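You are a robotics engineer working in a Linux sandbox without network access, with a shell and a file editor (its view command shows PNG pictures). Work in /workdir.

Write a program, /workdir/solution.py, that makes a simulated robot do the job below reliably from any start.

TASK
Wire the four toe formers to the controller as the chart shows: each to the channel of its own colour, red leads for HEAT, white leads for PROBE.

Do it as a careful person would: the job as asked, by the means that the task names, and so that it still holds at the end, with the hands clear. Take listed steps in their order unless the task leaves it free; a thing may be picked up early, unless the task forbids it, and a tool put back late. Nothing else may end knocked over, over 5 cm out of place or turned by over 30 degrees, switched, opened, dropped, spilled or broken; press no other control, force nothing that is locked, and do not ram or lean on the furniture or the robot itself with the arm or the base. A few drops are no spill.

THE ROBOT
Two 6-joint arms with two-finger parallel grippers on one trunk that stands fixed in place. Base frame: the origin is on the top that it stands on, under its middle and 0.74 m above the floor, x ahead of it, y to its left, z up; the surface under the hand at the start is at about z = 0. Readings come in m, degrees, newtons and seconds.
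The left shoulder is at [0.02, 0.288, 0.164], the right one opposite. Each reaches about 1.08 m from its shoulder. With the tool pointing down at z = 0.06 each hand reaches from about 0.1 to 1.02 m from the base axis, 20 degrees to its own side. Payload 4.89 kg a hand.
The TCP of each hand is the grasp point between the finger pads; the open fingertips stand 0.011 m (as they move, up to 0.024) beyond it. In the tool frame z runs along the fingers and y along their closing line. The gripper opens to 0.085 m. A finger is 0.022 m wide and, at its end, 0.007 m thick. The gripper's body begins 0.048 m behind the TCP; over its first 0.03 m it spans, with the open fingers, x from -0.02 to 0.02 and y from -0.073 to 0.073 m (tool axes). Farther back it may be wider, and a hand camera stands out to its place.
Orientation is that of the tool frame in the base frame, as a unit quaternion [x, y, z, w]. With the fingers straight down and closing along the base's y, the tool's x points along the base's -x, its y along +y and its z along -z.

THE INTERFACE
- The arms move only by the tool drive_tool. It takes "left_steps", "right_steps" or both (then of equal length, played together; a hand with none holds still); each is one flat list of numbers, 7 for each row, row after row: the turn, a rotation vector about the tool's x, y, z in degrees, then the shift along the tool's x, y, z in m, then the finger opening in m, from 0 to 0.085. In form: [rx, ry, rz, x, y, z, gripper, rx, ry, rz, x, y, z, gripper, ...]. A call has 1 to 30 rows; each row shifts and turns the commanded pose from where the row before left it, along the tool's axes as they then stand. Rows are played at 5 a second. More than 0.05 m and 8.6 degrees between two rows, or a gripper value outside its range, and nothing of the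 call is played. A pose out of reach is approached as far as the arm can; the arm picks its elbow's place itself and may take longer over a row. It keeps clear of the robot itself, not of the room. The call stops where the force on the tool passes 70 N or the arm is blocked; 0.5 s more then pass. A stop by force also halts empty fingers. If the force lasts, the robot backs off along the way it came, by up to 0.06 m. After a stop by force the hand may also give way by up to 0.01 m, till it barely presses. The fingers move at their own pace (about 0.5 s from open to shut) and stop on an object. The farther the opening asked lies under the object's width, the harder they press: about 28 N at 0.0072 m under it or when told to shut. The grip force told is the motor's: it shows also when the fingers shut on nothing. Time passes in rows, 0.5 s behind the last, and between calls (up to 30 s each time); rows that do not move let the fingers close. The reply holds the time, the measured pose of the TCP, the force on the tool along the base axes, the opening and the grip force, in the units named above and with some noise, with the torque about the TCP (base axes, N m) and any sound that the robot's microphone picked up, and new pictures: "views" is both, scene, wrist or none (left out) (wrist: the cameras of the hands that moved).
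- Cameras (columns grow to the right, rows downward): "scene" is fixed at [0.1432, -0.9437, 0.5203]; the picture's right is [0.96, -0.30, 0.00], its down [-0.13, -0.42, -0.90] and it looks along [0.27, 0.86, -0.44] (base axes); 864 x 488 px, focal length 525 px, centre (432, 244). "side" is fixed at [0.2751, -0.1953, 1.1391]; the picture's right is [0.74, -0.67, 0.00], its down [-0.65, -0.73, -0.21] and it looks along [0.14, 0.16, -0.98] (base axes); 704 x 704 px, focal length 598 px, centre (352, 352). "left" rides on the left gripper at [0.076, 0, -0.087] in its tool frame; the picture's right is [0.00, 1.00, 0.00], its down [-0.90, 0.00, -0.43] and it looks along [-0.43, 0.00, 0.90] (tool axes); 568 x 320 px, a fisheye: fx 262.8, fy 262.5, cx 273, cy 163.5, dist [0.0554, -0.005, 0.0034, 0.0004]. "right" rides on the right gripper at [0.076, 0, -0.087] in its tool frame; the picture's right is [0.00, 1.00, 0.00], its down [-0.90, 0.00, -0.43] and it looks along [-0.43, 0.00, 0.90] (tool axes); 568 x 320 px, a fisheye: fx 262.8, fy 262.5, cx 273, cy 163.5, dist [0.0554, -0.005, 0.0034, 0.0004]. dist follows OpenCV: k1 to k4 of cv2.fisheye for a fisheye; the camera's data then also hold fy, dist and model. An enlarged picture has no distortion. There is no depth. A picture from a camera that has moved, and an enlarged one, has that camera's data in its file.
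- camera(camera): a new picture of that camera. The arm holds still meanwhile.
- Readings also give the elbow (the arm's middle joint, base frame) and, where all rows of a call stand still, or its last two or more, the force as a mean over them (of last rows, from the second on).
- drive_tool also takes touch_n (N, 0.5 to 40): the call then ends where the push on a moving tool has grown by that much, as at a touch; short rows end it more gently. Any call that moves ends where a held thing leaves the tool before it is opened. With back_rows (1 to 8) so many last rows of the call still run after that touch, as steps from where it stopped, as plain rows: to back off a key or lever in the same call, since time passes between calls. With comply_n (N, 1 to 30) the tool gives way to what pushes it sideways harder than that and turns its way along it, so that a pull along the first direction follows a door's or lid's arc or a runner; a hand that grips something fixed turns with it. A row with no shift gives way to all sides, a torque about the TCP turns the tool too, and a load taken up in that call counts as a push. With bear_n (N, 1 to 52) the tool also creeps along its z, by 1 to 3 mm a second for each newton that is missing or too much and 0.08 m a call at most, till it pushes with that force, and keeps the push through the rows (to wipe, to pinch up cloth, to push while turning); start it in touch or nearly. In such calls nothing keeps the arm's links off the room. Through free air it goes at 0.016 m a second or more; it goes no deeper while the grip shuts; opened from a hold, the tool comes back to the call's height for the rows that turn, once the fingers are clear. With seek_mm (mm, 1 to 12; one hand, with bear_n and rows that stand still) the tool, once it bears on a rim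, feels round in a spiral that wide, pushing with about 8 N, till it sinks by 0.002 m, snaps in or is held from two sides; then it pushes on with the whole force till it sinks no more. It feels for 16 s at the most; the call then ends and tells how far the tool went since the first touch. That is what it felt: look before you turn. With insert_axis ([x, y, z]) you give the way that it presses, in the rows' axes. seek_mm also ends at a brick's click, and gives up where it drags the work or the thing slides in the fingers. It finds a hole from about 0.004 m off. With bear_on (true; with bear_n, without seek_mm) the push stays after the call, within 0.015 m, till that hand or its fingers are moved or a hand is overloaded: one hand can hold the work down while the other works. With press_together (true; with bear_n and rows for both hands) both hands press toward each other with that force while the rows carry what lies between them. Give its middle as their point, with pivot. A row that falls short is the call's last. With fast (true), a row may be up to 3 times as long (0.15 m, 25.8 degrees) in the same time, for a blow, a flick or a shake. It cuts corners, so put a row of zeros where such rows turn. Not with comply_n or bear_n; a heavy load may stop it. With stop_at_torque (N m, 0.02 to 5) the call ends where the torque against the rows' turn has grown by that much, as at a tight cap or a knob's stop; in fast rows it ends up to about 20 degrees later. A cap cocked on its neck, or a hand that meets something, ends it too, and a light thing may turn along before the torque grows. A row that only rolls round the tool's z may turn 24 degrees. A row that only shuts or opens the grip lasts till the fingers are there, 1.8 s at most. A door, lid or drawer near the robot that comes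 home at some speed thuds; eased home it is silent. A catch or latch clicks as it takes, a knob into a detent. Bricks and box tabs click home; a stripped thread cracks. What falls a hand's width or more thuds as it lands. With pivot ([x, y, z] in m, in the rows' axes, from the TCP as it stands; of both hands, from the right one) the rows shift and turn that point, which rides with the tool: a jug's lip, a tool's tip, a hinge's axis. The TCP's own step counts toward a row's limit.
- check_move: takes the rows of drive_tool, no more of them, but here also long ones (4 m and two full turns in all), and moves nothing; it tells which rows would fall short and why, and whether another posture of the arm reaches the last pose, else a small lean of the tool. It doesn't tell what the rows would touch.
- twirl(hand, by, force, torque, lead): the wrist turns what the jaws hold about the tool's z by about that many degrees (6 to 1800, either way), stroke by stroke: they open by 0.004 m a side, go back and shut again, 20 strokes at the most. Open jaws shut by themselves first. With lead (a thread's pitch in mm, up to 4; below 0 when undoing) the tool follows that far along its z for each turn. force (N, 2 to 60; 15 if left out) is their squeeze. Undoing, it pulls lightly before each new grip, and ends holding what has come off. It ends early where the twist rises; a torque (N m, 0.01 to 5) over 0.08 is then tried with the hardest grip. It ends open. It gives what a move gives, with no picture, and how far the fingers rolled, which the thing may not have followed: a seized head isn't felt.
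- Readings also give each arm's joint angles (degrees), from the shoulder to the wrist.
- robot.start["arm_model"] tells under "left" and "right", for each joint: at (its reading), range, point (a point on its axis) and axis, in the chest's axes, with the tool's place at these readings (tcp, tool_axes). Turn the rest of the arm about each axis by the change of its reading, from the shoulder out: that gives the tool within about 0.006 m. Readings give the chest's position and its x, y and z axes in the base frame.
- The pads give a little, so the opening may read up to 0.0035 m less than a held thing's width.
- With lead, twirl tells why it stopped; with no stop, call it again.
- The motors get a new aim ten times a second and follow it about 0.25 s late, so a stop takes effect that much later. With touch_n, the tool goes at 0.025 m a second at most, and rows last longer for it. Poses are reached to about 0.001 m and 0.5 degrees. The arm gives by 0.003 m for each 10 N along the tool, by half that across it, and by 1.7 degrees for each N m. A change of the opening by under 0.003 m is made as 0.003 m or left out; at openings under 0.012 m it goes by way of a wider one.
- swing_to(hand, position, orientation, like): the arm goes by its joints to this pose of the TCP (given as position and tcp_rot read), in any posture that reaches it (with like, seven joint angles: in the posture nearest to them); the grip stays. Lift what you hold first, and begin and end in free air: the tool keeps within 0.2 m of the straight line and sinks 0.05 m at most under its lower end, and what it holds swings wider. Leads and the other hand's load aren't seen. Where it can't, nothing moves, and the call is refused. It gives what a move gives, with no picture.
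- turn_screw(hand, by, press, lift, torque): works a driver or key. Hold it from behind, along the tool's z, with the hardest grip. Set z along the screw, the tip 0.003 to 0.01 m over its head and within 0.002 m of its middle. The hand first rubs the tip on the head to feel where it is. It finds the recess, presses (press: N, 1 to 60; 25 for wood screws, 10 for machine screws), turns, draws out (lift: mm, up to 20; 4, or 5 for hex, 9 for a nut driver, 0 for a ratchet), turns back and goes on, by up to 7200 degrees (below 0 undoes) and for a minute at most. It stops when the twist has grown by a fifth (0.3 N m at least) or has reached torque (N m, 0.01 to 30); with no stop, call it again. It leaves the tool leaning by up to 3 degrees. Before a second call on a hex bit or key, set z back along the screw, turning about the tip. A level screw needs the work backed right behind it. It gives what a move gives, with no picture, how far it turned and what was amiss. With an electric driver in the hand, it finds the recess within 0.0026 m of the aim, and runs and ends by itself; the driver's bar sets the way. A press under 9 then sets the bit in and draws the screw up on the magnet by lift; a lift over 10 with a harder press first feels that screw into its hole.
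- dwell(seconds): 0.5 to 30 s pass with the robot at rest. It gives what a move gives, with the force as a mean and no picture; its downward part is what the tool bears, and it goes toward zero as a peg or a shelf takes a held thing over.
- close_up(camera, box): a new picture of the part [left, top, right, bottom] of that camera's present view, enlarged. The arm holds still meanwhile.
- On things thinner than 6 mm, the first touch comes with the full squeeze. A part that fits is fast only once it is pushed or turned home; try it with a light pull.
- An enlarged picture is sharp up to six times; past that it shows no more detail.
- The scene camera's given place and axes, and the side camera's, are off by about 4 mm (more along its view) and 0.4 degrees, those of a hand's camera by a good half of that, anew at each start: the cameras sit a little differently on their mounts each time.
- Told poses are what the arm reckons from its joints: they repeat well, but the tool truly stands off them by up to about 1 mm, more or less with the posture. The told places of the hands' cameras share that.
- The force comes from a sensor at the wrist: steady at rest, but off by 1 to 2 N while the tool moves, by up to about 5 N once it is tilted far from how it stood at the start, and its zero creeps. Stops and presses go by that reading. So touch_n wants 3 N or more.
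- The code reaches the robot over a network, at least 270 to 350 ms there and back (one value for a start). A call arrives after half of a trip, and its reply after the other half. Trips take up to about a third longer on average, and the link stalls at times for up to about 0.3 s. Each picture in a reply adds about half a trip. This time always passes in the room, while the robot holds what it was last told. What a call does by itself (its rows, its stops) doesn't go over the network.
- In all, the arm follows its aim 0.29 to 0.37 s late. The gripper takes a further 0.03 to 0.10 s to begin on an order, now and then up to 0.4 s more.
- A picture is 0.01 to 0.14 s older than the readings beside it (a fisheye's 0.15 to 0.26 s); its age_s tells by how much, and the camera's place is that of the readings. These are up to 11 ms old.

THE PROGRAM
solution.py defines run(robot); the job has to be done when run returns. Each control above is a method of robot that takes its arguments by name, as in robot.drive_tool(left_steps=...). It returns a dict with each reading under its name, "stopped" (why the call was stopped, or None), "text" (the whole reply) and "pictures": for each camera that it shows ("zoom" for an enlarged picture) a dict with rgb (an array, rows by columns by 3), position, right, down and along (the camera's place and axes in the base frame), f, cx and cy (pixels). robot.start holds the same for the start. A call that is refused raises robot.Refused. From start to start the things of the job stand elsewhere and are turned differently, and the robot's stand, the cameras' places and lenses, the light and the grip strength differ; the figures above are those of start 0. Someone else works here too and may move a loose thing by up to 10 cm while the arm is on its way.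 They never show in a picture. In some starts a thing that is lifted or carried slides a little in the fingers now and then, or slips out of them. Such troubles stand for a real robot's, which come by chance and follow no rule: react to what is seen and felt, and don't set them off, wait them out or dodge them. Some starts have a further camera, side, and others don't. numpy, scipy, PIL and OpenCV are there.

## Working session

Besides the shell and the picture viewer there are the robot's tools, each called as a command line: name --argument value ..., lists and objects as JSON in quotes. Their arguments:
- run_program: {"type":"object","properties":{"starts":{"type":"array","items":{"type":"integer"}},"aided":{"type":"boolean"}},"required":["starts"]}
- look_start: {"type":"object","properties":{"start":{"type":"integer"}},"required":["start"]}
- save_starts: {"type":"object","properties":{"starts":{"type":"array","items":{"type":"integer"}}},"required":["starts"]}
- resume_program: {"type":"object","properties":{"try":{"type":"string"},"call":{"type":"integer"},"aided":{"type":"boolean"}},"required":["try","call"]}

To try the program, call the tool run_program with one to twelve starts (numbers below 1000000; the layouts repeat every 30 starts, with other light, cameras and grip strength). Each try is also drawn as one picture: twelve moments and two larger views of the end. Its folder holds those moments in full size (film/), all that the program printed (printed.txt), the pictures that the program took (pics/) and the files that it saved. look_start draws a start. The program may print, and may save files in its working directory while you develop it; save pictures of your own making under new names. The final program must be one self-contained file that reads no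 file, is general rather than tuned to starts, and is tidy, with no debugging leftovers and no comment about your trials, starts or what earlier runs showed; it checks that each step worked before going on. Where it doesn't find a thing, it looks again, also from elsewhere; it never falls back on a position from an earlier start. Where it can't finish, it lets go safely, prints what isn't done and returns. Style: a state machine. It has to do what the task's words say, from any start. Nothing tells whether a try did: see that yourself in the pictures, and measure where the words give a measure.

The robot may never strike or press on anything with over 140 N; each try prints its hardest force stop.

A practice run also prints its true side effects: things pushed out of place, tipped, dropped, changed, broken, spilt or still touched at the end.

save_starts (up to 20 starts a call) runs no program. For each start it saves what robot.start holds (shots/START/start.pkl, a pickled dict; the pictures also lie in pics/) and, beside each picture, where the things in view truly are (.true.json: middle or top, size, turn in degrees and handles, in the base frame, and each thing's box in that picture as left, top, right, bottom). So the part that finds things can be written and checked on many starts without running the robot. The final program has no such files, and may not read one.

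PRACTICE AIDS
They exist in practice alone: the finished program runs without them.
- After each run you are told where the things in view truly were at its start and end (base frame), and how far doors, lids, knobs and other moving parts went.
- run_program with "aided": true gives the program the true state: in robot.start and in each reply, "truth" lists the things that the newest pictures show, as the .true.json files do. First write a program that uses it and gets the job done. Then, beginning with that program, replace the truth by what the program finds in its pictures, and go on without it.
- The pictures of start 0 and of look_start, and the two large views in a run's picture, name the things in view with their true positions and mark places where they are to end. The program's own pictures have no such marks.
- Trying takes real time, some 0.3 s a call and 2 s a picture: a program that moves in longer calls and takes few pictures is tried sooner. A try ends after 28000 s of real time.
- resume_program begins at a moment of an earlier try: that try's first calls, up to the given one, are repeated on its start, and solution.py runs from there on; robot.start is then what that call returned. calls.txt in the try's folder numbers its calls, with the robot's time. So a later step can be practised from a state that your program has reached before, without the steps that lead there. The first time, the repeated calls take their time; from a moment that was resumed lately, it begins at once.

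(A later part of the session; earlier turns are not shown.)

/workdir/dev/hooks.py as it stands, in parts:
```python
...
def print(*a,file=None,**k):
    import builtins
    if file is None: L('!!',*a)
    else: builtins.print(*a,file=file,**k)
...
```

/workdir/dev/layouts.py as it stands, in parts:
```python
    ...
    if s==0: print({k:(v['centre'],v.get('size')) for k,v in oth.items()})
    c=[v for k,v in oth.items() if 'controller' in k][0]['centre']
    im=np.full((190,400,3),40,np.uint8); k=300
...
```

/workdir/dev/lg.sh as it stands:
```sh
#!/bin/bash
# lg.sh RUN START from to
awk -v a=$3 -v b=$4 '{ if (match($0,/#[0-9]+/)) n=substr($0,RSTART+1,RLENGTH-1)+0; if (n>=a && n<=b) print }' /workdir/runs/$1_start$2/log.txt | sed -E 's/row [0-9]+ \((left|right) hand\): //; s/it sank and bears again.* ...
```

View /workdir/v/a.png

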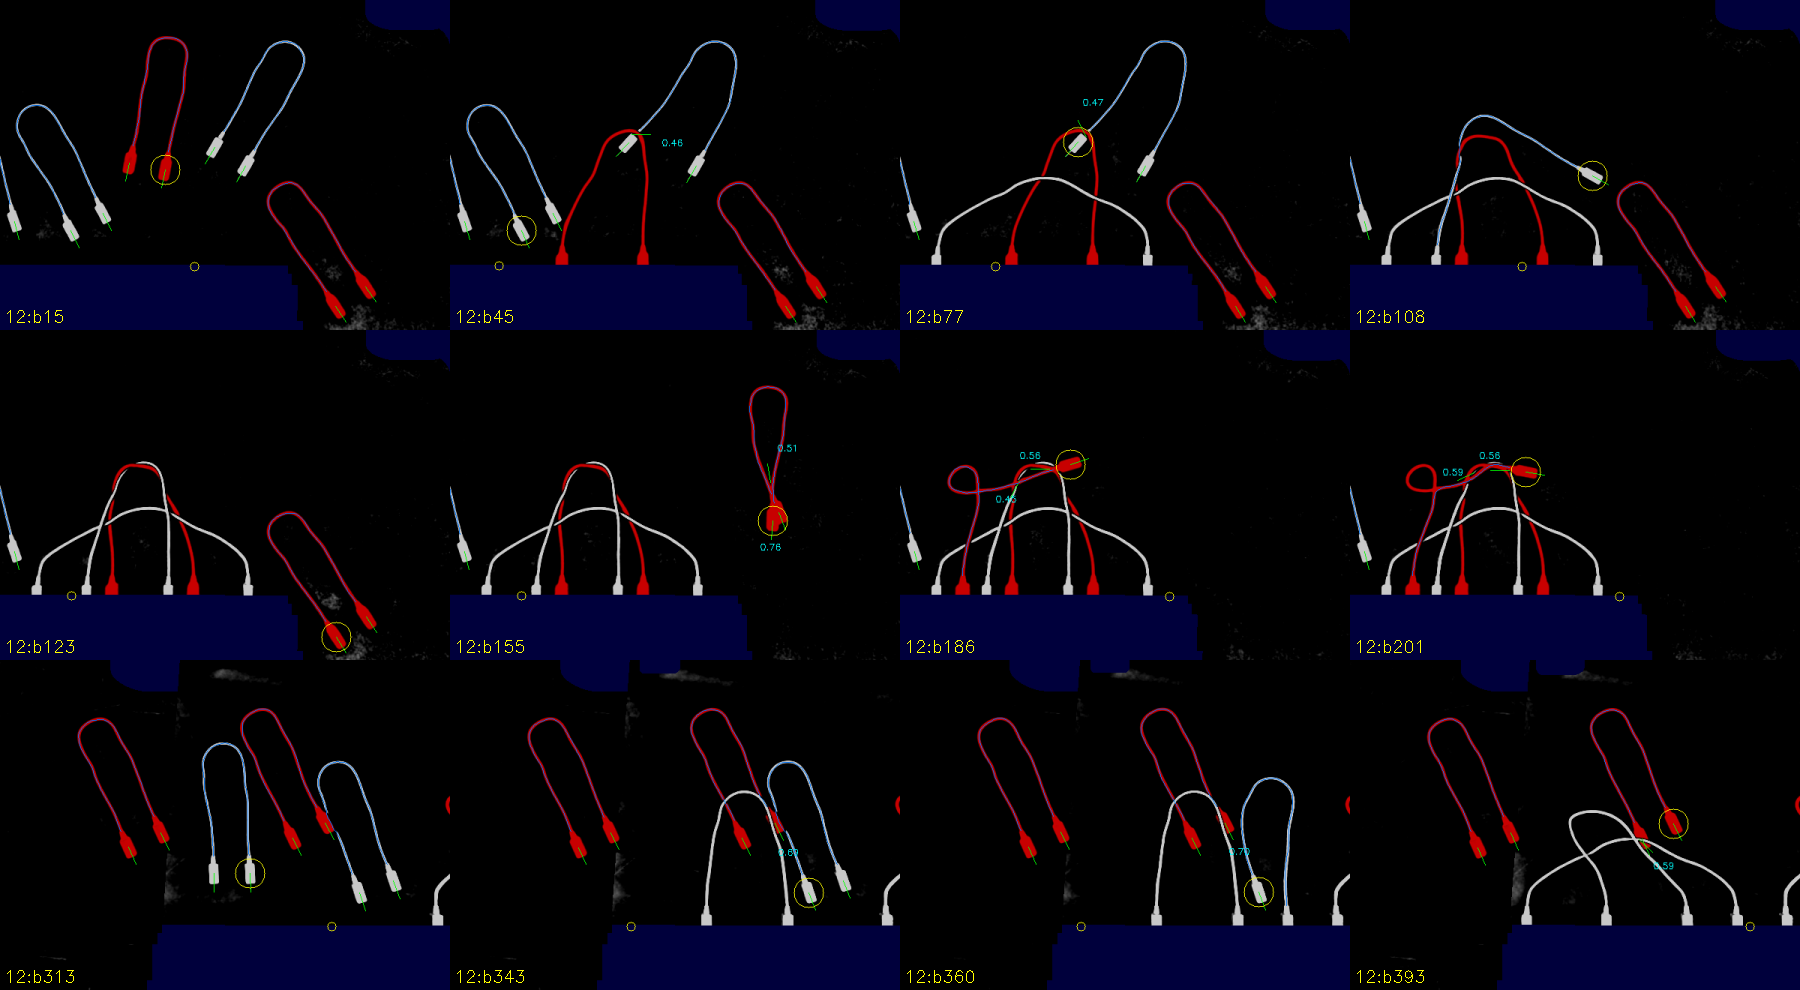

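```bash
cd /workdir && python3 - <<'E'
s=open('dev/layouts.py').read()
s=s.replace("c=[v for k,v in oth.items() if 'controller' in k][0]['centre']","m=np.mean([y for x,y in P]); c=(0,-0.08 if m<-0.03 else 0.02)")
open('dev/layouts.py','w').write(s)
E
rm -f v/a.png; python3 dev/layouts.py
```

```text
{}
```

View /workdir/v/a.png

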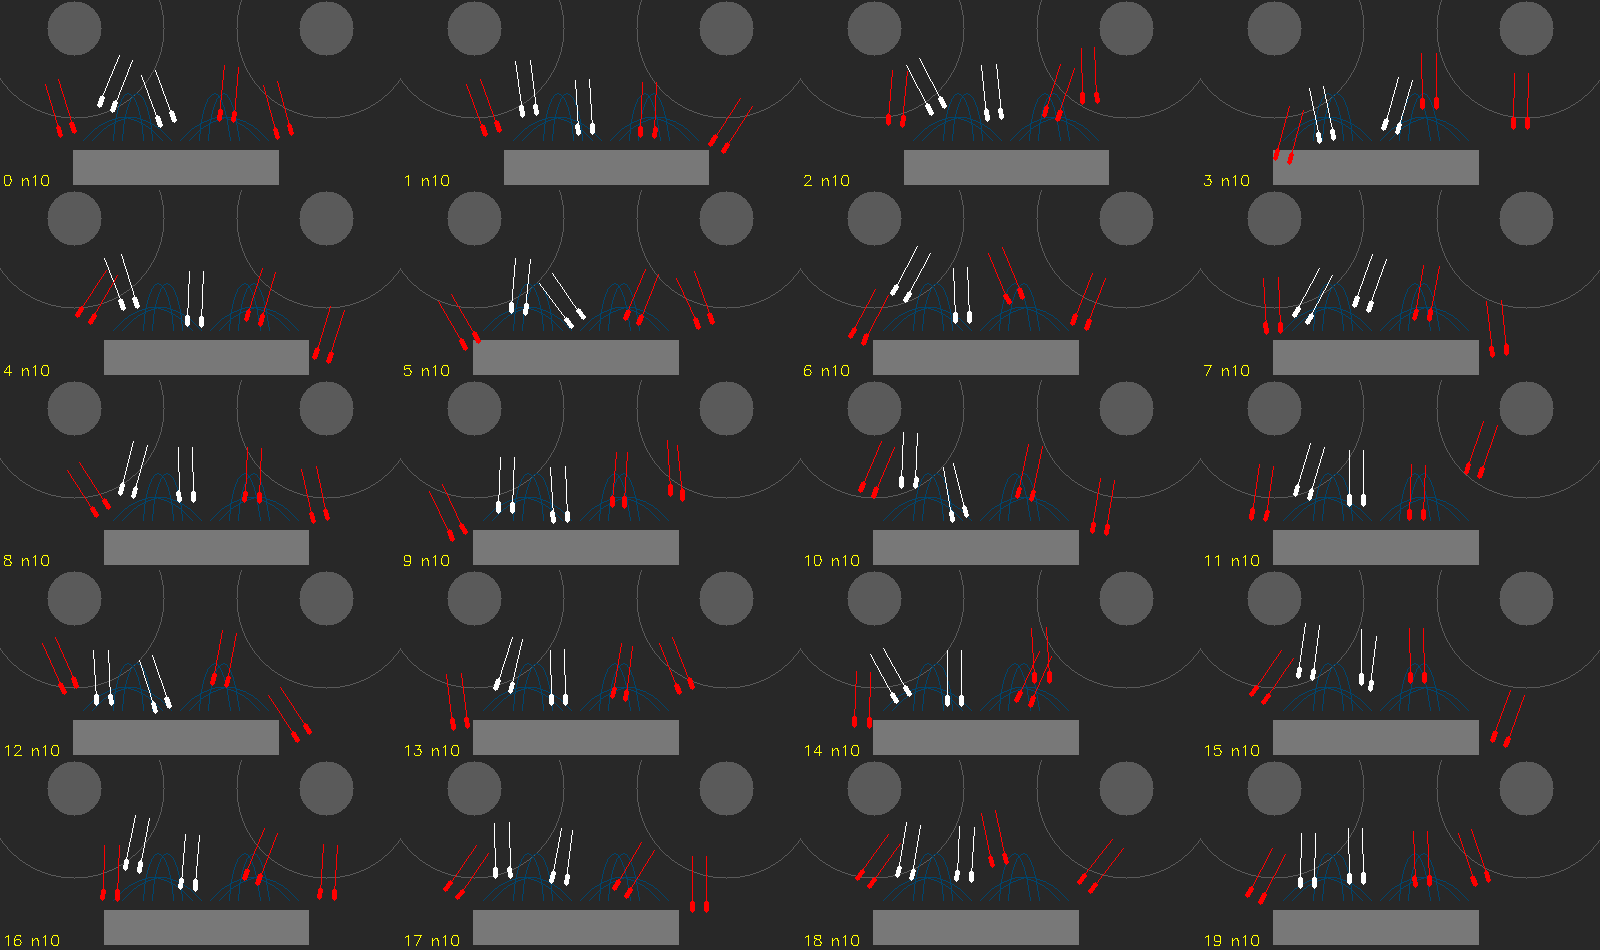

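```bash
cd /workdir && python3 dev/sh.py -s 300 -c 4 014:10:b207,b242,b312,b344 014:13:b248,b263,b295,b387 014:11:b60,b92 014:6:b192 014:4:b107 014:14:b96,b128 014:7:b92 014:15:b116; dev/lg.sh 014 13 246 282; dev/lg.sh 014 10 205 245
```

```text
   #246 r n11  tip[ 367.  -327.6  395.9] F[-1.   1.3 -0.1] w84.8 
CHOOSE #248 t476
  -> purple HEAT 2nd [ 418.7 -241.8] -46 0.84 to [ 466.7 -259.6]
INSPECT #248 t476
   #249 r n8  tip[ 470.1 -296.6  228.2] F[-1.3  1.4  1. ] w25.7 
TUG #250 t480
!! purple HEAT: the plug is hemmed in; pulling it clear
   #252 r n3  tip[ 439.6 -266.   227.9] F[-0.9  0.9  0.7] w25.9 
   #254 r n6  tip[ 374.9 -216.7   42.3] F[-0.7  1.4  1.5] w0.0 
   #255 r n11 touch tip[ 387.9 -208.6   10.8] F[-0.8  1.4  1.5] w0.0 
   #256 r n2  tip[ 387.9 -208.5   10.8] F[-1.   1.   1.4] w15.9 
   #257 r n3 touch tip[ 387.9 -208.6    3.9] F[-0.8  1.2  1.7] w15.9 
   #258 r n2  tip[ 387.8 -208.6    3.9] F[-0.7  1.3  1.6] w0.0 
   #259 r n2  tip[ 387.8 -208.7    3.9] F[-0.9  1.2  1.6] w15.9 
   #260 r n2  tip[ 388.  -209.2   33.3] F[-0.6  1.5  0.7] w15.9 
SURVEY #260 t496
   #261 r n12  tip[ 367.1 -327.8  396.3] F[-1.4  0.9  0.4] w85.3 
CHOOSE #263 t499
  -> purple HEAT 2nd [ 448.1 -215.2] -27 0.82 to [ 466.7 -259.6]
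INSPECT #263 t499
   #264 r n8  tip[ 515.5 -249.5  227.9] F[-0.8  0.9  0.7] w26.5 
TUG #265 t504
!! purple HEAT: the plug is hemmed in; pulling it clear
   #267 r n6  tip[ 420.7 -178.4  228.4] F[-0.7  1.2  0.2] w26.5 
   #269 r n5  tip[ 344.6 -160.7   41.8] F[-1.   1.5  0.8] w0.0 
   #270 r n11 touch tip[ 344.2 -175.4    8.7] F[-0.6  1.6  0.4] w0.0 
   #271 r n2  tip[ 344.2 -175.3    8.7] F[-0.8  1.8  0.1] w15.9 
   #272 r n3 touch tip[ 344.2 -175.5    3.8] F[-0.8  1.5  2.5] w15.9 the force on the tool changed by as much as was asked
   #273 r n1  tip[ 344.1 -175.5    4. ] F[-0.9  1.4  1.3] w15.9 
   #274 r n2  tip[ 344.1 -175.5    3.9] F[-1.1  1.1  0.5] w0.0 
   #275 r n2  tip[ 344.1 -175.5    3.9] F[-0.8  1.3  0.9] w15.9 
   #276 r n2  tip[ 344.  -175.7   34.4] F[-0.6  1.3  0.3] w15.9 
SURVEY #276 t522
   #277 r n12  tip[ 367.2 -329.4  395.5] F[-0.5  1.7  0.3] w85.3 
CHOOSE #279 t525
  -> purple HEAT 2nd [ 450.1 -214.1] -14 0.80 to [ 466.7 -259.6]
INSPECT #279 t525
   #280 r n8  tip[ 523.5 -232.9  227.2] F[-1.   0.9  0.4] w26.5 
TUG #281 t530
!! purple HEAT: the plug is hemmed in; pulling it clear
   #205 r n10  tip[ 322.8 -401.9  227.9] F[ 0.1  0.8 -0.2] w25.6 
   #207 check right hand would fall short: row 2 (row 2: the arm would meet the robot's body; short by 0.012 m and 0.0 degre
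   #208 check right hand would fall short: row 2 (row 2: the arm would meet the robot's body; short by 0.021 m and 0.0 degre
   #209 check right hand would fall short: row 1, 2 (row 1: the arm would meet the robot's body; short by 0.003 m and 1.0 de
TUG #209 t420
!! blue HEAT: the plug is hemmed in; pulling it clear
   #211 r n4  tip[ 323.6 -336.2  227.9] F[-0.2  0.5 -0.6] w25.6 
   #213 r n7  tip[ 296.7 -267.3   42.7] F[ 0.2  0.6 -0.9] w0.0 
   #214 r n10 touch tip[ 285.6 -269.7   12. ] F[ 0.   1.  -0.6] w0.0 
   #215 r n2  tip[ 285.6 -269.6   11.9] F[ 0.   0.8 -0.5] w16.0 
   #216 r n3 touch tip[ 285.7 -269.8    6.5] F[0.  0.5 1. ] w16.0 the force on the tool changed by as much as was asked
   #217 r n1  tip[ 285.7 -269.8    6.7] F[0.3 0.5 0.4] w16.0 
   #218 r n2  tip[ 285.7 -269.8    6.8] F[-0.3  0.6 -0.3] w0.0 
   #219 r n2  tip[ 285.8 -269.8    6.9] F[ 0.   0.7 -0.3] w16.0 
   #220 r n3  tip[ 285.6 -269.8   36.7] F[-0.2  1.5 -1.1] w16.0 
SURVEY #220 t439
   #221 r n17  tip[ 370.4 -329.1  395.4] F[ 0.1  0.8 -1.1] w85.2 
CHOOSE #223 t443
  -> blue HEAT 2nd [ 283.9 -334.6] -89 0.96 to [ 470.3 -359.1]
INSPECT #223 t443
   #224 r n10  tip[ 320.6 -400.5  227.5] F[-0.3  0.3 -0.7] w26.4 
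   #226 check right hand would fall short: row 2 (row 2: the arm would meet the robot's body; short by 0.013 m and 0.0 degre
   #227 check right hand would fall short: row 2 (row 2: the arm would meet the robot's body; short by 0.019 m and 0.0 degre
   #228 check right hand would fall short: row 1, 2 (row 1: the arm would meet the robot's body; short by 0.004 m and 1.0 de
TUG #228 t449
!! blue HEAT: the plug is hemmed in; pulling it clear
   #230 r n4  tip[ 319.4 -325.8  227.7] F[-0.1 -0.1 -0.8] w26.4 
   #232 r n6  tip[ 293.7 -258.9   41.8] F[ 0.2 -0.1  0. ] w0.0 
   #233 r n10 touch tip[ 281.8 -260.     8.2] F[-0.1  0.9 -0.6] w0.0 
   #234 r n2  tip[ 281.9 -260.     8.2] F[ 0.   0.5 -0.5] w16.0 
   #235 r n3 touch tip[ 282.1 -260.     3.7] F[-0.3  0.3  1.2] w16.0 the force on the tool changed by as much as was asked
   #236 r n1  tip[ 282. -260.    4.] F[-0.1  0.   0.6] w16.0 
   #237 r n2  tip[ 282.  -259.9    3.9] F[-0.2  0.3 -0.2] w0.0 
   #238 r n2  tip[ 282.1 -260.     3.9] F[-0.2  0.1 -0.4] w16.0 
   #239 r n2  tip[ 281.9 -260.1   33.7] F[ 0.3  0.6 -1. ] w16.0 
SURVEY #239 t468
   #240 r n16  tip[ 371.2 -330.3  395. ] F[ 0.2  0.4 -0.6] w85.2 
CHOOSE #242 t472
  -> blue HEAT 2nd [ 278.8 -332. ] -93 0.97 to [ 470.3 -359.1]
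INSPECT #242 t472
   #243 r n10  tip[ 315.8 -397.5  226.5] F[ 0.7  1.1 -0.5] w26.0 
TUG #244 t478
!! blue HEAT: the plug is hemmed in; pulling it clear
   #245 check right hand would fall short: row 2, 3 (row 2: the arm would meet the robot's body; short by 0.114 m and 1.0 de
```

View /workdir/v/a.png

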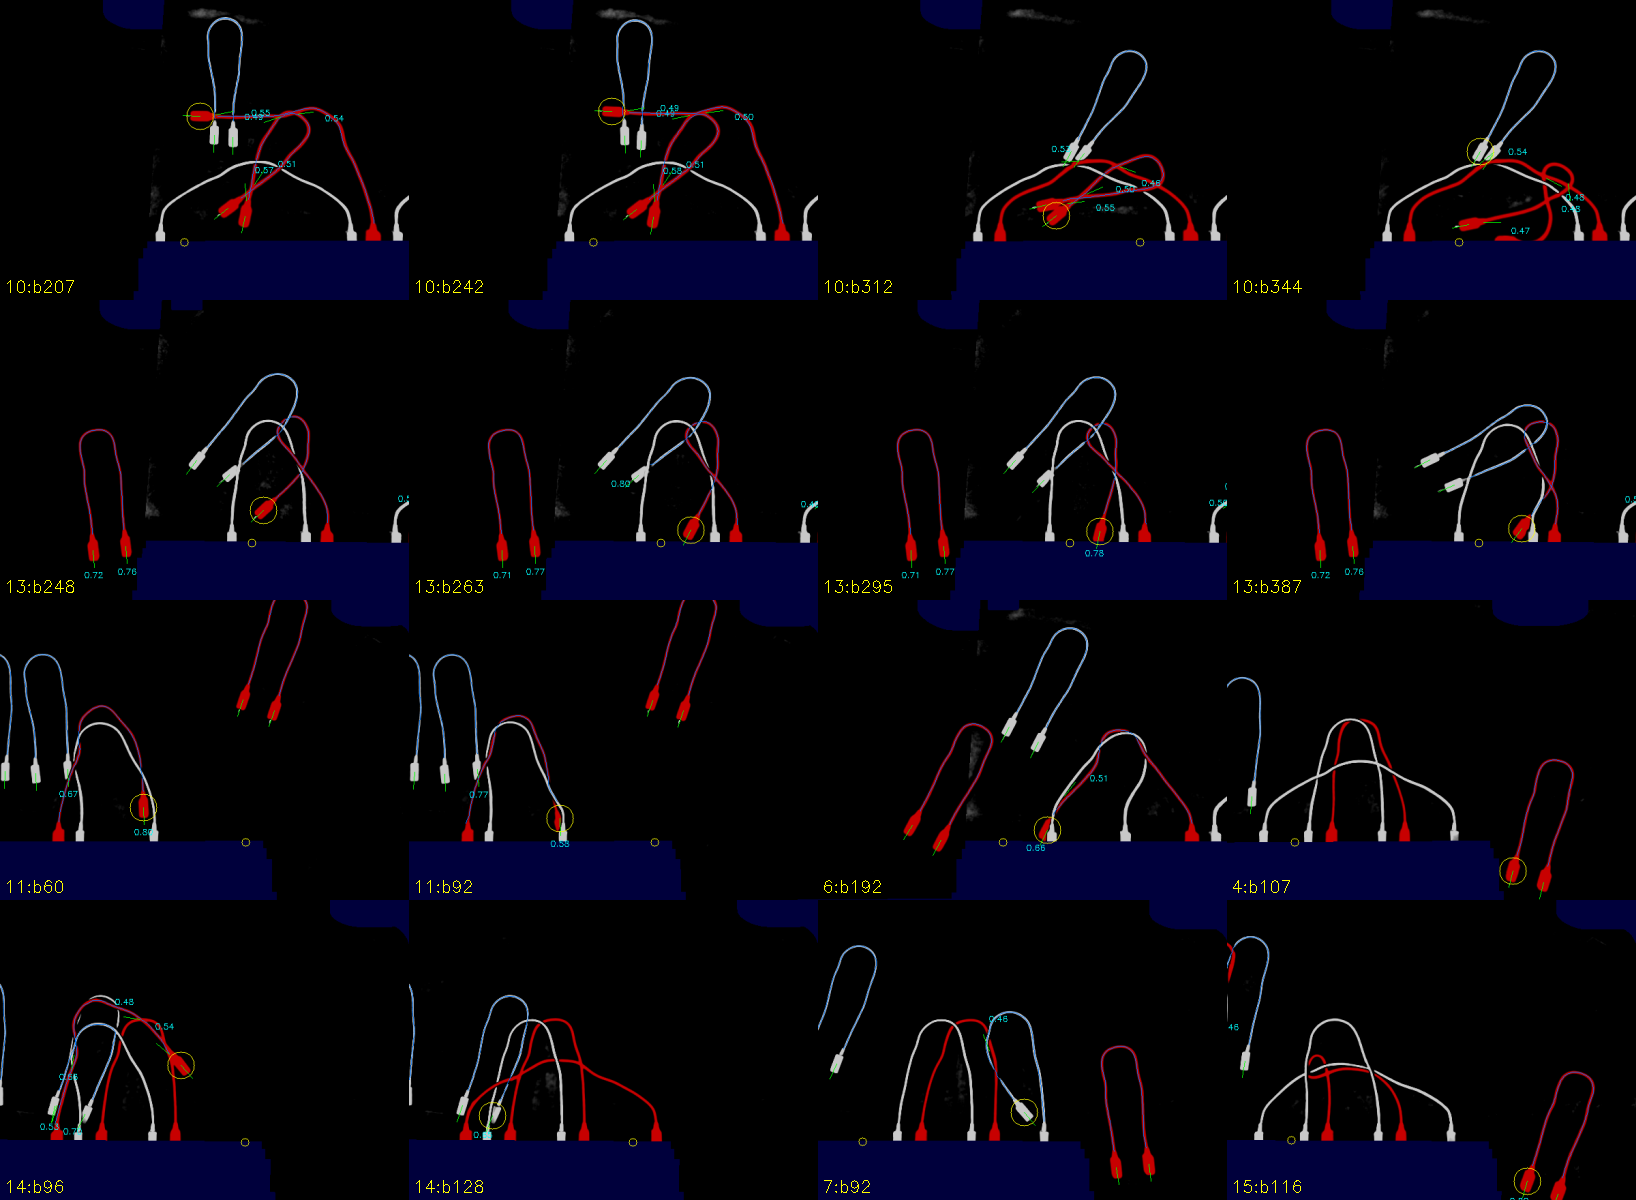

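```bash
cd /workdir && ls runs | sed 's/_start.*//' | uniq -c | tr '\n' ' '; cat dev/t_trail.py; cat dev/replay.py
```

```text
      1 002       1 003       1 004       1 005       4 006      12 007       4 008       1 009       6 010       3 011       1 012       1 013      12 014 import sys,re,glob,pickle,numpy as np
rows=[]
for run in sys.argv[1:]:
  for d in sorted(glob.glob(f'/workdir/runs/{run}_start*')):
    lines=open(d+'/log.txt').read().split('\n'); first=None; n=0
    for l in lines:
        m=re.match(r'SURVEY #(\d+)',l)
        if m: n=int(m.group(1))
        m=re.match(r'  -> (\w+ \w+) (1st|2nd) \[(.*?)\] (-?\d+) (\S+) to \[(.*?)\]',l)
        if l.startswith('!!') or l.startswith('PUT'): first=None
        if not m: continue
        p=np.array(m.group(3).split(),float); s=np.array(m.group(6).split(),float)
        if m.group(2)=='1st': first=(m.group(1),p,int(m.group(4)),s); continue
        if first and first[0]==m.group(1):
            st=pickle.load(open(d+'/state_%03d.pkl'%n,'rb')); a=first[3]
            c=[(np.linalg.norm(x[:2]*1e3-a),y[:2]*1e3) for pr in st['w']['known_pairs'] for x,y in (pr,pr[::-1])]
            e,old=min(c,key=lambda t:t[0])
            if e<40:
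                w=np.sign(s[1]-a[1]); f=lambda q:(a[0]-q[0],w*(q[1]-a[1]))
                rows.append((f(old)[1],f(old)[0],*f(first[1])[::-1],w*first[2],*f(p)[::-1],w*int(m.group(4)),d.split('/')[-1],n))
        first=None
print('mate(lat,depth) first(lat,depth,yaw) -> mate(lat,depth,yaw) shift dist')
for r in sorted(rows): print('%4.0f %4.0f | %4.0f %4.0f %4.0f | %4.0f %4.0f %4.0f |'%r[:8],'%4.0f %4.0f'%(r[5]-r[0],r[6]-r[1]),' %3.0f'%np.hypot(r[5],r[6]),r[8][4:],r[9])
"""replay.py [-d] RUN:START[:n1,n2]  offline survey+choose on saved pictures; -d draws to v/a.png"""
import sys,os,re,glob,pickle,time; sys.path.insert(0,'/workdir/dev'); os.chdir('/workdir')
src=open('dev/sol.py').read()+open('dev/hooks.py').read(); exec(src)
import builtins, util
L=lambda *a:None
def zooms(d):
    calls=[int(re.match(r'\s*(\d+)',l).group(1)) for l in open(d+'/calls.txt') if 'close_up' in l]
    zs=sorted(glob.glob(d+'/pics/*_zoom.png'),key=lambda f:int(os.path.basename(f).split('_')[0]))
    return dict(zip(calls[len(calls)-len(zs):],zs))
def restore(d,n):
    D=pickle.load(open(d+'/state_%03d.pkl'%n,'rb'))
    class R: start=D['start']
    W=Wiring(R)
    for s in (1,-1): W.arms[s].__dict__.update(D['arms'][s])
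    W.row=Row.__new__(Row); W.row.__dict__.update(D['row'])
    W.links=[Link(**{**l,'setbacks':0,'sockets':[Socket(**x) for x in l['sockets']]}) for l in D['links']]
    W.__dict__.update(D['w']); Z=zooms(d)
    def pic(c,yaw=0): return Picture(util.load(Z[c][:-4]),tool_rotation(yaw).apply(W.arm.eye_error))
    def vb(*a):
        cs=sorted(c for c in Z if c>n)[:2]; pics=[pic(c) for c in cs]; eye=pics[0].position*[1,1,0]
        W.bench=Bench(pics, eye - [0.22, 0.40, 0], eye + [0.31, 0.40, 0], 0.001, W.row)
    W.view_bench=vb; W.pic=pic; W.Z=Z
    return W
if __name__=='__main__':
    a=sys.argv[1:]; dr=a[0]=='-d'; a=a[dr:]; ims=[]
    for spec in a:
        run,st,*ns=spec.split(':'); d=f'runs/{run}_start{st}'
        ns=[int(x) for x in ns[0].split(',')] if ns else sorted(int(f[-7:-4]) for f in glob.glob(d+'/state_*'))
        for n in ns:
            W=restore(d,n); t=time.time()
            if W.survey() is not State.CHOOSE: continue
            W.choose(); S=W.step
            builtins.print(st,n,'%.1fs'%(time.time()-t),len(W.leads),'leads',[round(p.score,2) for p in W.loose if p.score<0.75],*((S.link.name,'2nd' if S.anchor else '1st',S.plug.centre[:2]*1e3,round(S.plug.yaw),round(S.plug.score,2),'to %.0f'%(S.socket.place[1]*1e3)) if S else ()))
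            if dr:
                draw(W.bench,W,W.loose,'v/t.png'); im=cv2.resize(cv2.imread('v/t.png')[40:480,100:700],None,fx=.68,fy=.68,interpolation=cv2.INTER_AREA); cv2.putText(im,f'{st}:{n}',(4,290),0,0.55,(0,255,255),1); ims.append(im)
    if dr:
        ims+=[ims[0]*0]*(-len(ims)%4); cv2.imwrite('v/a.png',np.vstack([np.hstack(ims[i:i+4]) for i in range(0,len(ims),4)]))
```

```bash
cd /workdir && python3 dev/t_trail.py 014 2>&1 | cut -c1-90 | awk 'NR==1 || $1<110 || $1>215 || NR%2==0'
```

```text
mate(lat,depth) first(lat,depth,yaw) -> mate(lat,depth,yaw) shift dist
  25   46 |  -21   61  -21 |   25   46  -19 |   -0    0   52 start12 357
  25   49 |  -21   66  -22 |   28   45  -40 |    3   -4   53 start7 89
  41  112 |   -7  115   -3 |   50  102   38 |    9  -10  113 start8 220
  51  141 |    6  142    0 |   86  115   46 |   35  -26  143 start15 62
  52  101 |   18  124  -24 |   54   98  -39 |    2   -3  112 start13 132
  72   70 |   30   47   26 |   72   71   20 |    0    1  101 start12 57
  74  143 |   31  131   29 |  119  111   50 |   45  -31  163 start15 181
  75  119 |   31  101   22 |   86  111   54 |   11   -8  141 start16 27
  77   70 |   31   84  -18 |   75   67    9 |   -2   -3  101 start4 27
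  78   63 |   34   80  -26 |   81   39  -19 |    2  -24   90 start14 27
  79   99 |   36   76   28 |   80   97   34 |    1   -2  126 start14 222
  79   87 |   29   86   12 |   80   85   16 |    1   -2  116 start7 27
  79  112 |   31  110    4 |   89  100   44 |   10  -12  134 start8 27
  81  117 |   34  127  -13 |   94  100   45 |   13  -17  137 start10 27
  85   93 |   41   83    8 |  105   59   25 |   20  -34  120 start13 27
  86   75 |   44   97  -29 |   85   65   26 |   -1  -10  107 start7 393
  87  138 |   39  129   11 |   98  126   62 |   12  -12  160 start12 27
  88   48 |   40   56  -10 |   88   48   -7 |    0   -0  100 start15 27
  96   58 |   48   52    7 |   94   57   21 |   -1   -2  110 start6 27
  96   62 |   48   61    3 |   95   61   21 |   -1   -2  113 start1 27
  97   80 |   40  101  -54 |   83   48   46 |  -13  -31   96 start13 245
  97  200 |   41  215    8 |   93  196   76 |   -3   -3  217 start15 367
 100   51 |   53   62  -14 |   97   48   17 |   -3   -3  108 start1 153
 104  138 |   60  156  -21 |  109  125   60 |    5  -13  166 start6 59
 109  134 |   91  178  -26 |  106  124   43 |   -3  -10  163 start10 390
 115   63 |   68   52   14 |  113   61   32 |   -2   -2  128 start8 158
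 136   47 |   88   41    5 |  133   45   26 |   -3   -2  140 start16 154
 144   52 |   96   46    7 |  140   52   26 |   -3   -1  150 start11 259
 150   55 |  102   49    9 |  150   53   15 |    0   -2  159 start4 201
 153  122 |  105  126   -2 |  145  115   58 |   -8   -8  185 start13 57
 156  135 |  109  121   15 |  152  128   63 |   -4   -7  198 start11 289
 164  100 |  118  116  -19 |  153   96   46 |  -10   -5  181 start7 331
 164  110 |  136  104   44 |  170  110   43 |    6    0  203 start14 93
 167  116 |  119  122   -5 |  157  111   57 |  -10   -6  192 start6 93
 172   78 |  128   97  -25 |  197   19   25 |   26  -59  198 start6 189
 174  141 |  128  128   14 |  167  133   66 |   -7   -8  213 start8 188
 176  108 |  127  109    1 |  166  103   57 |  -10   -5  195 start10 57
 181  161 |   84  143  -12 |  181  149   68 |   -0  -12  235 start8 89
 190  117 |  144  133  -17 |  179  115   43 |  -11   -2  213 start7 427
 192  117 |  162  109   40 |  193  109   57 |    1   -9  221 start15 213
 200  134 |   95  153  -36 |  195  122   60 |   -5  -12  230 start12 105
 204  122 |  169   85   65 |  163  136   72 |  -41   15  212 start13 448
 235   61 |  187   68   -7 |  212   67   52 |  -23    6  222 start14 59
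 239  144 |  191  144    1 |  218  145   66 |  -22    0  261 start4 87
 239  190 |  163  190    1 |  216  182   92 |  -23   -8  282 start11 193
 241   84 |  207  107   20 |  226   97   41 |  -15   12  245 start14 158
 245  118 |  199  105   17 |  222  120   67 |  -23    1  253 start8 57
 251   96 |  203   95    8 |  229  102   51 |  -22    6  251 start15 96
 260   47 |  212   53   -6 |  213   66   52 |  -47   19  223 start16 60
 265  136 |  227  110   27 |  238  139   69 |  -27    3  276 start16 120
 270  102 |  222  102    2 |  269   76   65 |   -1  -26  280 start11 355
 273   74 |  228   58   19 |  241   85   56 |  -32   11  256 start1 87
 274   65 |  228   46   11 |  236   99   62 |  -38   35  256 start10 153
 278  100 |  230  102   -8 |  234  112   66 |  -44   12  259 start11 225
 284   89 |  237   99  -12 |  248  104   54 |  -36   15  269 start10 87
 288   42 |  240   44   -2 |  249   62   50 |  -39   21  257 start7 361
 292   61 |  252   87  -32 |  237   82   57 |  -55   21  251 start8 296
 322   52 |  268   68   20 |  226   88   65 |  -96   36  243 start6 339
 323   49 |  279   70   -1 |  210   95   53 | -114   46  230 start14 316
 326   53 |  278   51    2 |  252   94   63 |  -74   42  269 start16 216
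 328   51 |  284   69  -22 |  214   90   55 | -115   39  232 start6 123
 340   96 |  298   73   32 |  236  126   74 | -104   30  268 start4 404
 341  119 |  296  102   22 |  265  140   74 |  -76   21  300 start13 100
 349    8 |  310   34  -33 |  188  107   60 | -161   99  217 start1 117
 353   54 |  306   44   13 |  162  121   42 | -191   68  203 start8 119
 360  114 |  315   90    2 |  132  175  107 | -228   61  219 start12 183
 365  144 |  321   95   21 |  241  186   91 | -124   41  304 start10 201
 366  -57 |  307   29  -27 |  179  101   38 | -187  157  205 start4 135
 382   53 |  334   57   -3 |  180  124   39 | -201   70  219 start16 90
 389   -2 |  342   30   -3 |  166  123   54 | -222  125  207 start7 297
 389   98 |  350   71   35 |  265  161   76 | -125   63  310 start15 243
 391   64 |  345   80  -19 |  286  130   66 | -104   66  315 start1 215
 391    3 |  344   12   -8 |  188  121   39 | -203  118  224 start10 117
 392  -75 |  316   23  -44 |  214   78   60 | -178  153  228 start15 145
 397   56 |  349   50    9 |  190  126   53 | -207   70  228 start11 321
```

```bash
cd /workdir && cp solution.py dev/solution_014.py && cat > solution.py <<'E'
import numpy as np, cv2
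def run(robot):
    def up(n,dz,op,**k):
        r=robot.drive_tool(left_steps=[0,0,0,0,0,-dz,op]*n,views='none',**k)
        print(r['left_position'],r['left_contact_force'],r['left_grip_width'],r['stopped']); return r
    def pics(tag,r):
        p=robot.camera(camera='left')['pictures']['left']; cv2.imwrite(f'w_{tag}.png',p['rgb'][...,::-1])
        s=robot.camera(camera='scene')['pictures']['scene']
        q=np.array(r['left_position'])-s['position']; z=q@s['along']; u=s['cx']+s['f']*(q@s['right'])/z; v=s['cy']+s['f']*(q@s['down'])/z
        p=robot.close_up(camera='scene',box=[int(u-60),int(v-45),int(u+60),int(v+75)])['pictures']['zoom']; cv2.imwrite(f's_{tag}.png',p['rgb'][...,::-1])
    r=up(2,0,0.016); pics(0,r)
    r=up(10,0.005,0.016,touch_n=4.0); pics(1,r)
    r=up(24,0.005,0.016,touch_n=4.0); pics(2,r)
E
```

```text
(no output)
```

resume_program --try "014_start11" --call 105

```text
start 11: the program ran to its end; ended at 224 s after 12 calls; force stops 0; side effects: none; picture: runs/015_start11/film.png
truly, at the start (base frame, m): red heater lead middle [0.17, 0.281, 0.003]; red heater plug middle [0.276, 0.271, 0.007], turned -109.0 degrees; red heater plug middle [0.261, 0.225, 0.007], turned -109.0 degrees; white probe lead middle [0.241, -0.291, 0.003]; white probe plug middle [0.349, -0.298, 0.007], turned -106.0 degrees; white probe plug middle [0.336, -0.344, 0.007], turned -106.0 degrees; red heater lead middle [0.311, 0.058, 0.003]; red heater plug middle [0.416, 0.079, 0.007], turned -92.0 degrees; red heater plug middle [0.414, 0.031, 0.007], turned -92.0 degrees; white probe lead middle [0.262, -0.145, 0.003]; white probe plug middle [0.367, -0.121, 0.007], turned -90.0 degrees; white probe plug middle [0.367, -0.169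, 0.007], turned -90.0 degrees; red heater lead middle [0.313, -0.455, 0.003]; red heater plug middle [0.419, -0.445, 0.007], turned -98.0 degrees; red heater plug middle [0.413, -0.492, 0.007], turned -98.0 degrees; white probe lead middle [0.277, 0.138, 0.003]
truly, at the end (base frame, m): red heater lead middle [0.17, 0.281, 0.003]; red heater plug middle [0.276, 0.271, 0.007], turned -109.0 degrees; red heater plug middle [0.261, 0.225, 0.007], turned -109.0 degrees; white probe lead middle [0.241, -0.291, 0.003]; white probe plug middle [0.349, -0.298, 0.007], turned -106.0 degrees; white probe plug middle [0.336, -0.344, 0.007], turned -106.0 degrees; red heater lead middle [0.356, 0.053, 0.011]; red heater plug middle [0.435, 0.167, 0.007], turned -53.0 degrees; red heater plug middle [0.456, -0.034, 0.034], turned -91.0 degrees; white probe lead middle [0.262, -0.145, 0.003]; white probe plug middle [0.367, -0.121, 0.007], turned -90.0 degrees; white probe plug middle [0.367, -0.169, 0.007], turned -90.0 degrees; red heater lead middle [0.313, -0.455, 0.003]; red heater plug middle [0.419, -0.445, 0.007], turned -98.0 degrees; red heater plug middle [0.413, -0.492, 0.007], turned -98.0 degrees; white probe lead middle [0.356, 0.053, 0.02]
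[0.3313, 0.1087, 0.0582] [1.2, -1.0, 0.0] 0.0161 None
[0.3323, 0.1082, 0.0916] [2.9, -2.1, -0.4] 0.0163 stopped in row 9 (left hand): the force on the tool changed by as much as was asked; the commanded pose now lies on the row's line, as far along as the tool got
[0.3308, 0.1092, 0.2122] [0.5, -0.4, 0.7] 0.0163 None
```

```bash
cd /workdir && python3 - <<'E'
import cv2,numpy as np
d='runs/015_start11/'
r=[np.hstack([cv2.resize(cv2.imread(d+f'{k}_{i}.png'),(520,h)) for i in range(3)]) for k,h in(('w',293),('s',520))]
cv2.imwrite('v/a.png',np.vstack(r))
E
```

```text
(no output)
```

View /workdir/v/a.png

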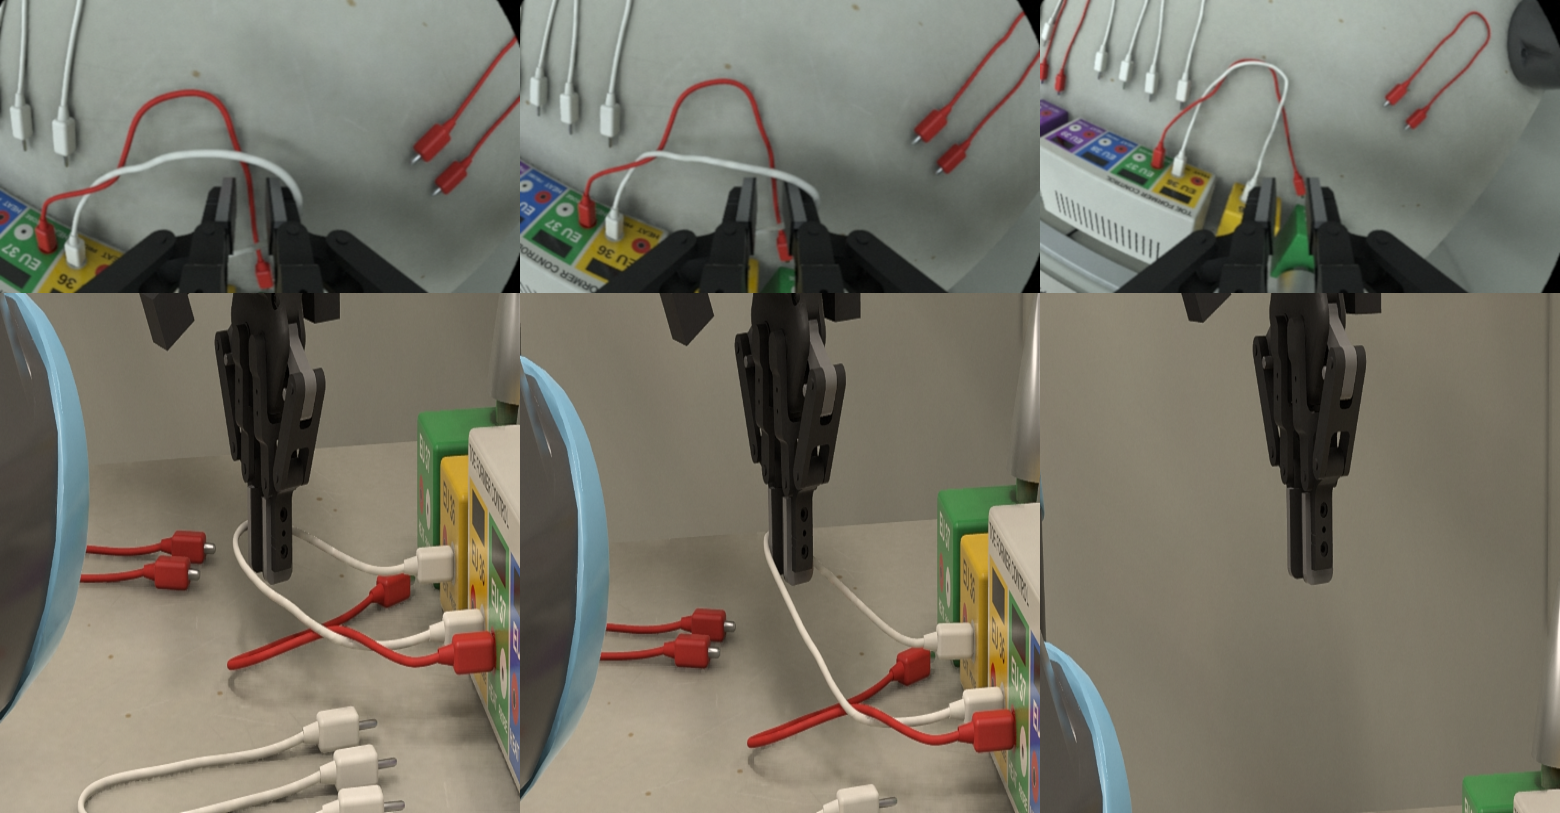

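```bash
cd /workdir && cat dev/build.sh dev/mk.sh; sed -n '58,84p' src/d_panel.py; rm -rf src_v2; cp -r src src_v2
```

```text
#!/bin/bash
cd /workdir; cat src/[a-y]_*.py > dev/sol.py
#!/bin/bash
# mk.sh [RUN:START:CALL ...]  -> solution.py with development hooks
cd /workdir; dev/build.sh; cat dev/sol.py dev/hooks.py > solution.py
if [ -n "$1" ]; then echo "ONE_SIDE=True; MAXCALLS=${MAXCALLS:-170}; RESUME=[" >> solution.py
for a in "$@"; do IFS=: read r s c <<< "$a"; echo "'$(base64 -w0 runs/${r}_start$s/state_$(printf %03d $c).pkl)'," >> solution.py; done; echo "]" >> solution.py; fi
python3 -c "import solution" && python3 -m pyflakes dev/sol.py 2>/dev/null
        keep = np.linalg.norm(places - middle, axis=1) > 0.035
        places, score = places[keep], score[keep]
    return ports


class Row:
    """The controller and the formers, which stand side by side with their sockets towards the robot."""

    def __init__(self, ports):
        self.ports = ports
        places = np.array([port.middle for port in ports])
        self.middle = places.mean(0)
        slope = np.polyfit(places[:, 1], places[:, 0], 1)[0]
        self.yaw = yaw_of([1.0, -slope])
        self.ahead, self.left = heading_axes(self.yaw)
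        self.half_width = np.abs(self.across(places)).max() + 0.04

    def depth(self, points):
        return (points - self.middle) @ self.ahead

    def across(self, points):
        return (points - self.middle) @ self.left

    def point(self, depth, across, z):
        return at_height(self.middle + depth * self.ahead + across * self.left, z)

    def height(self, points):
```

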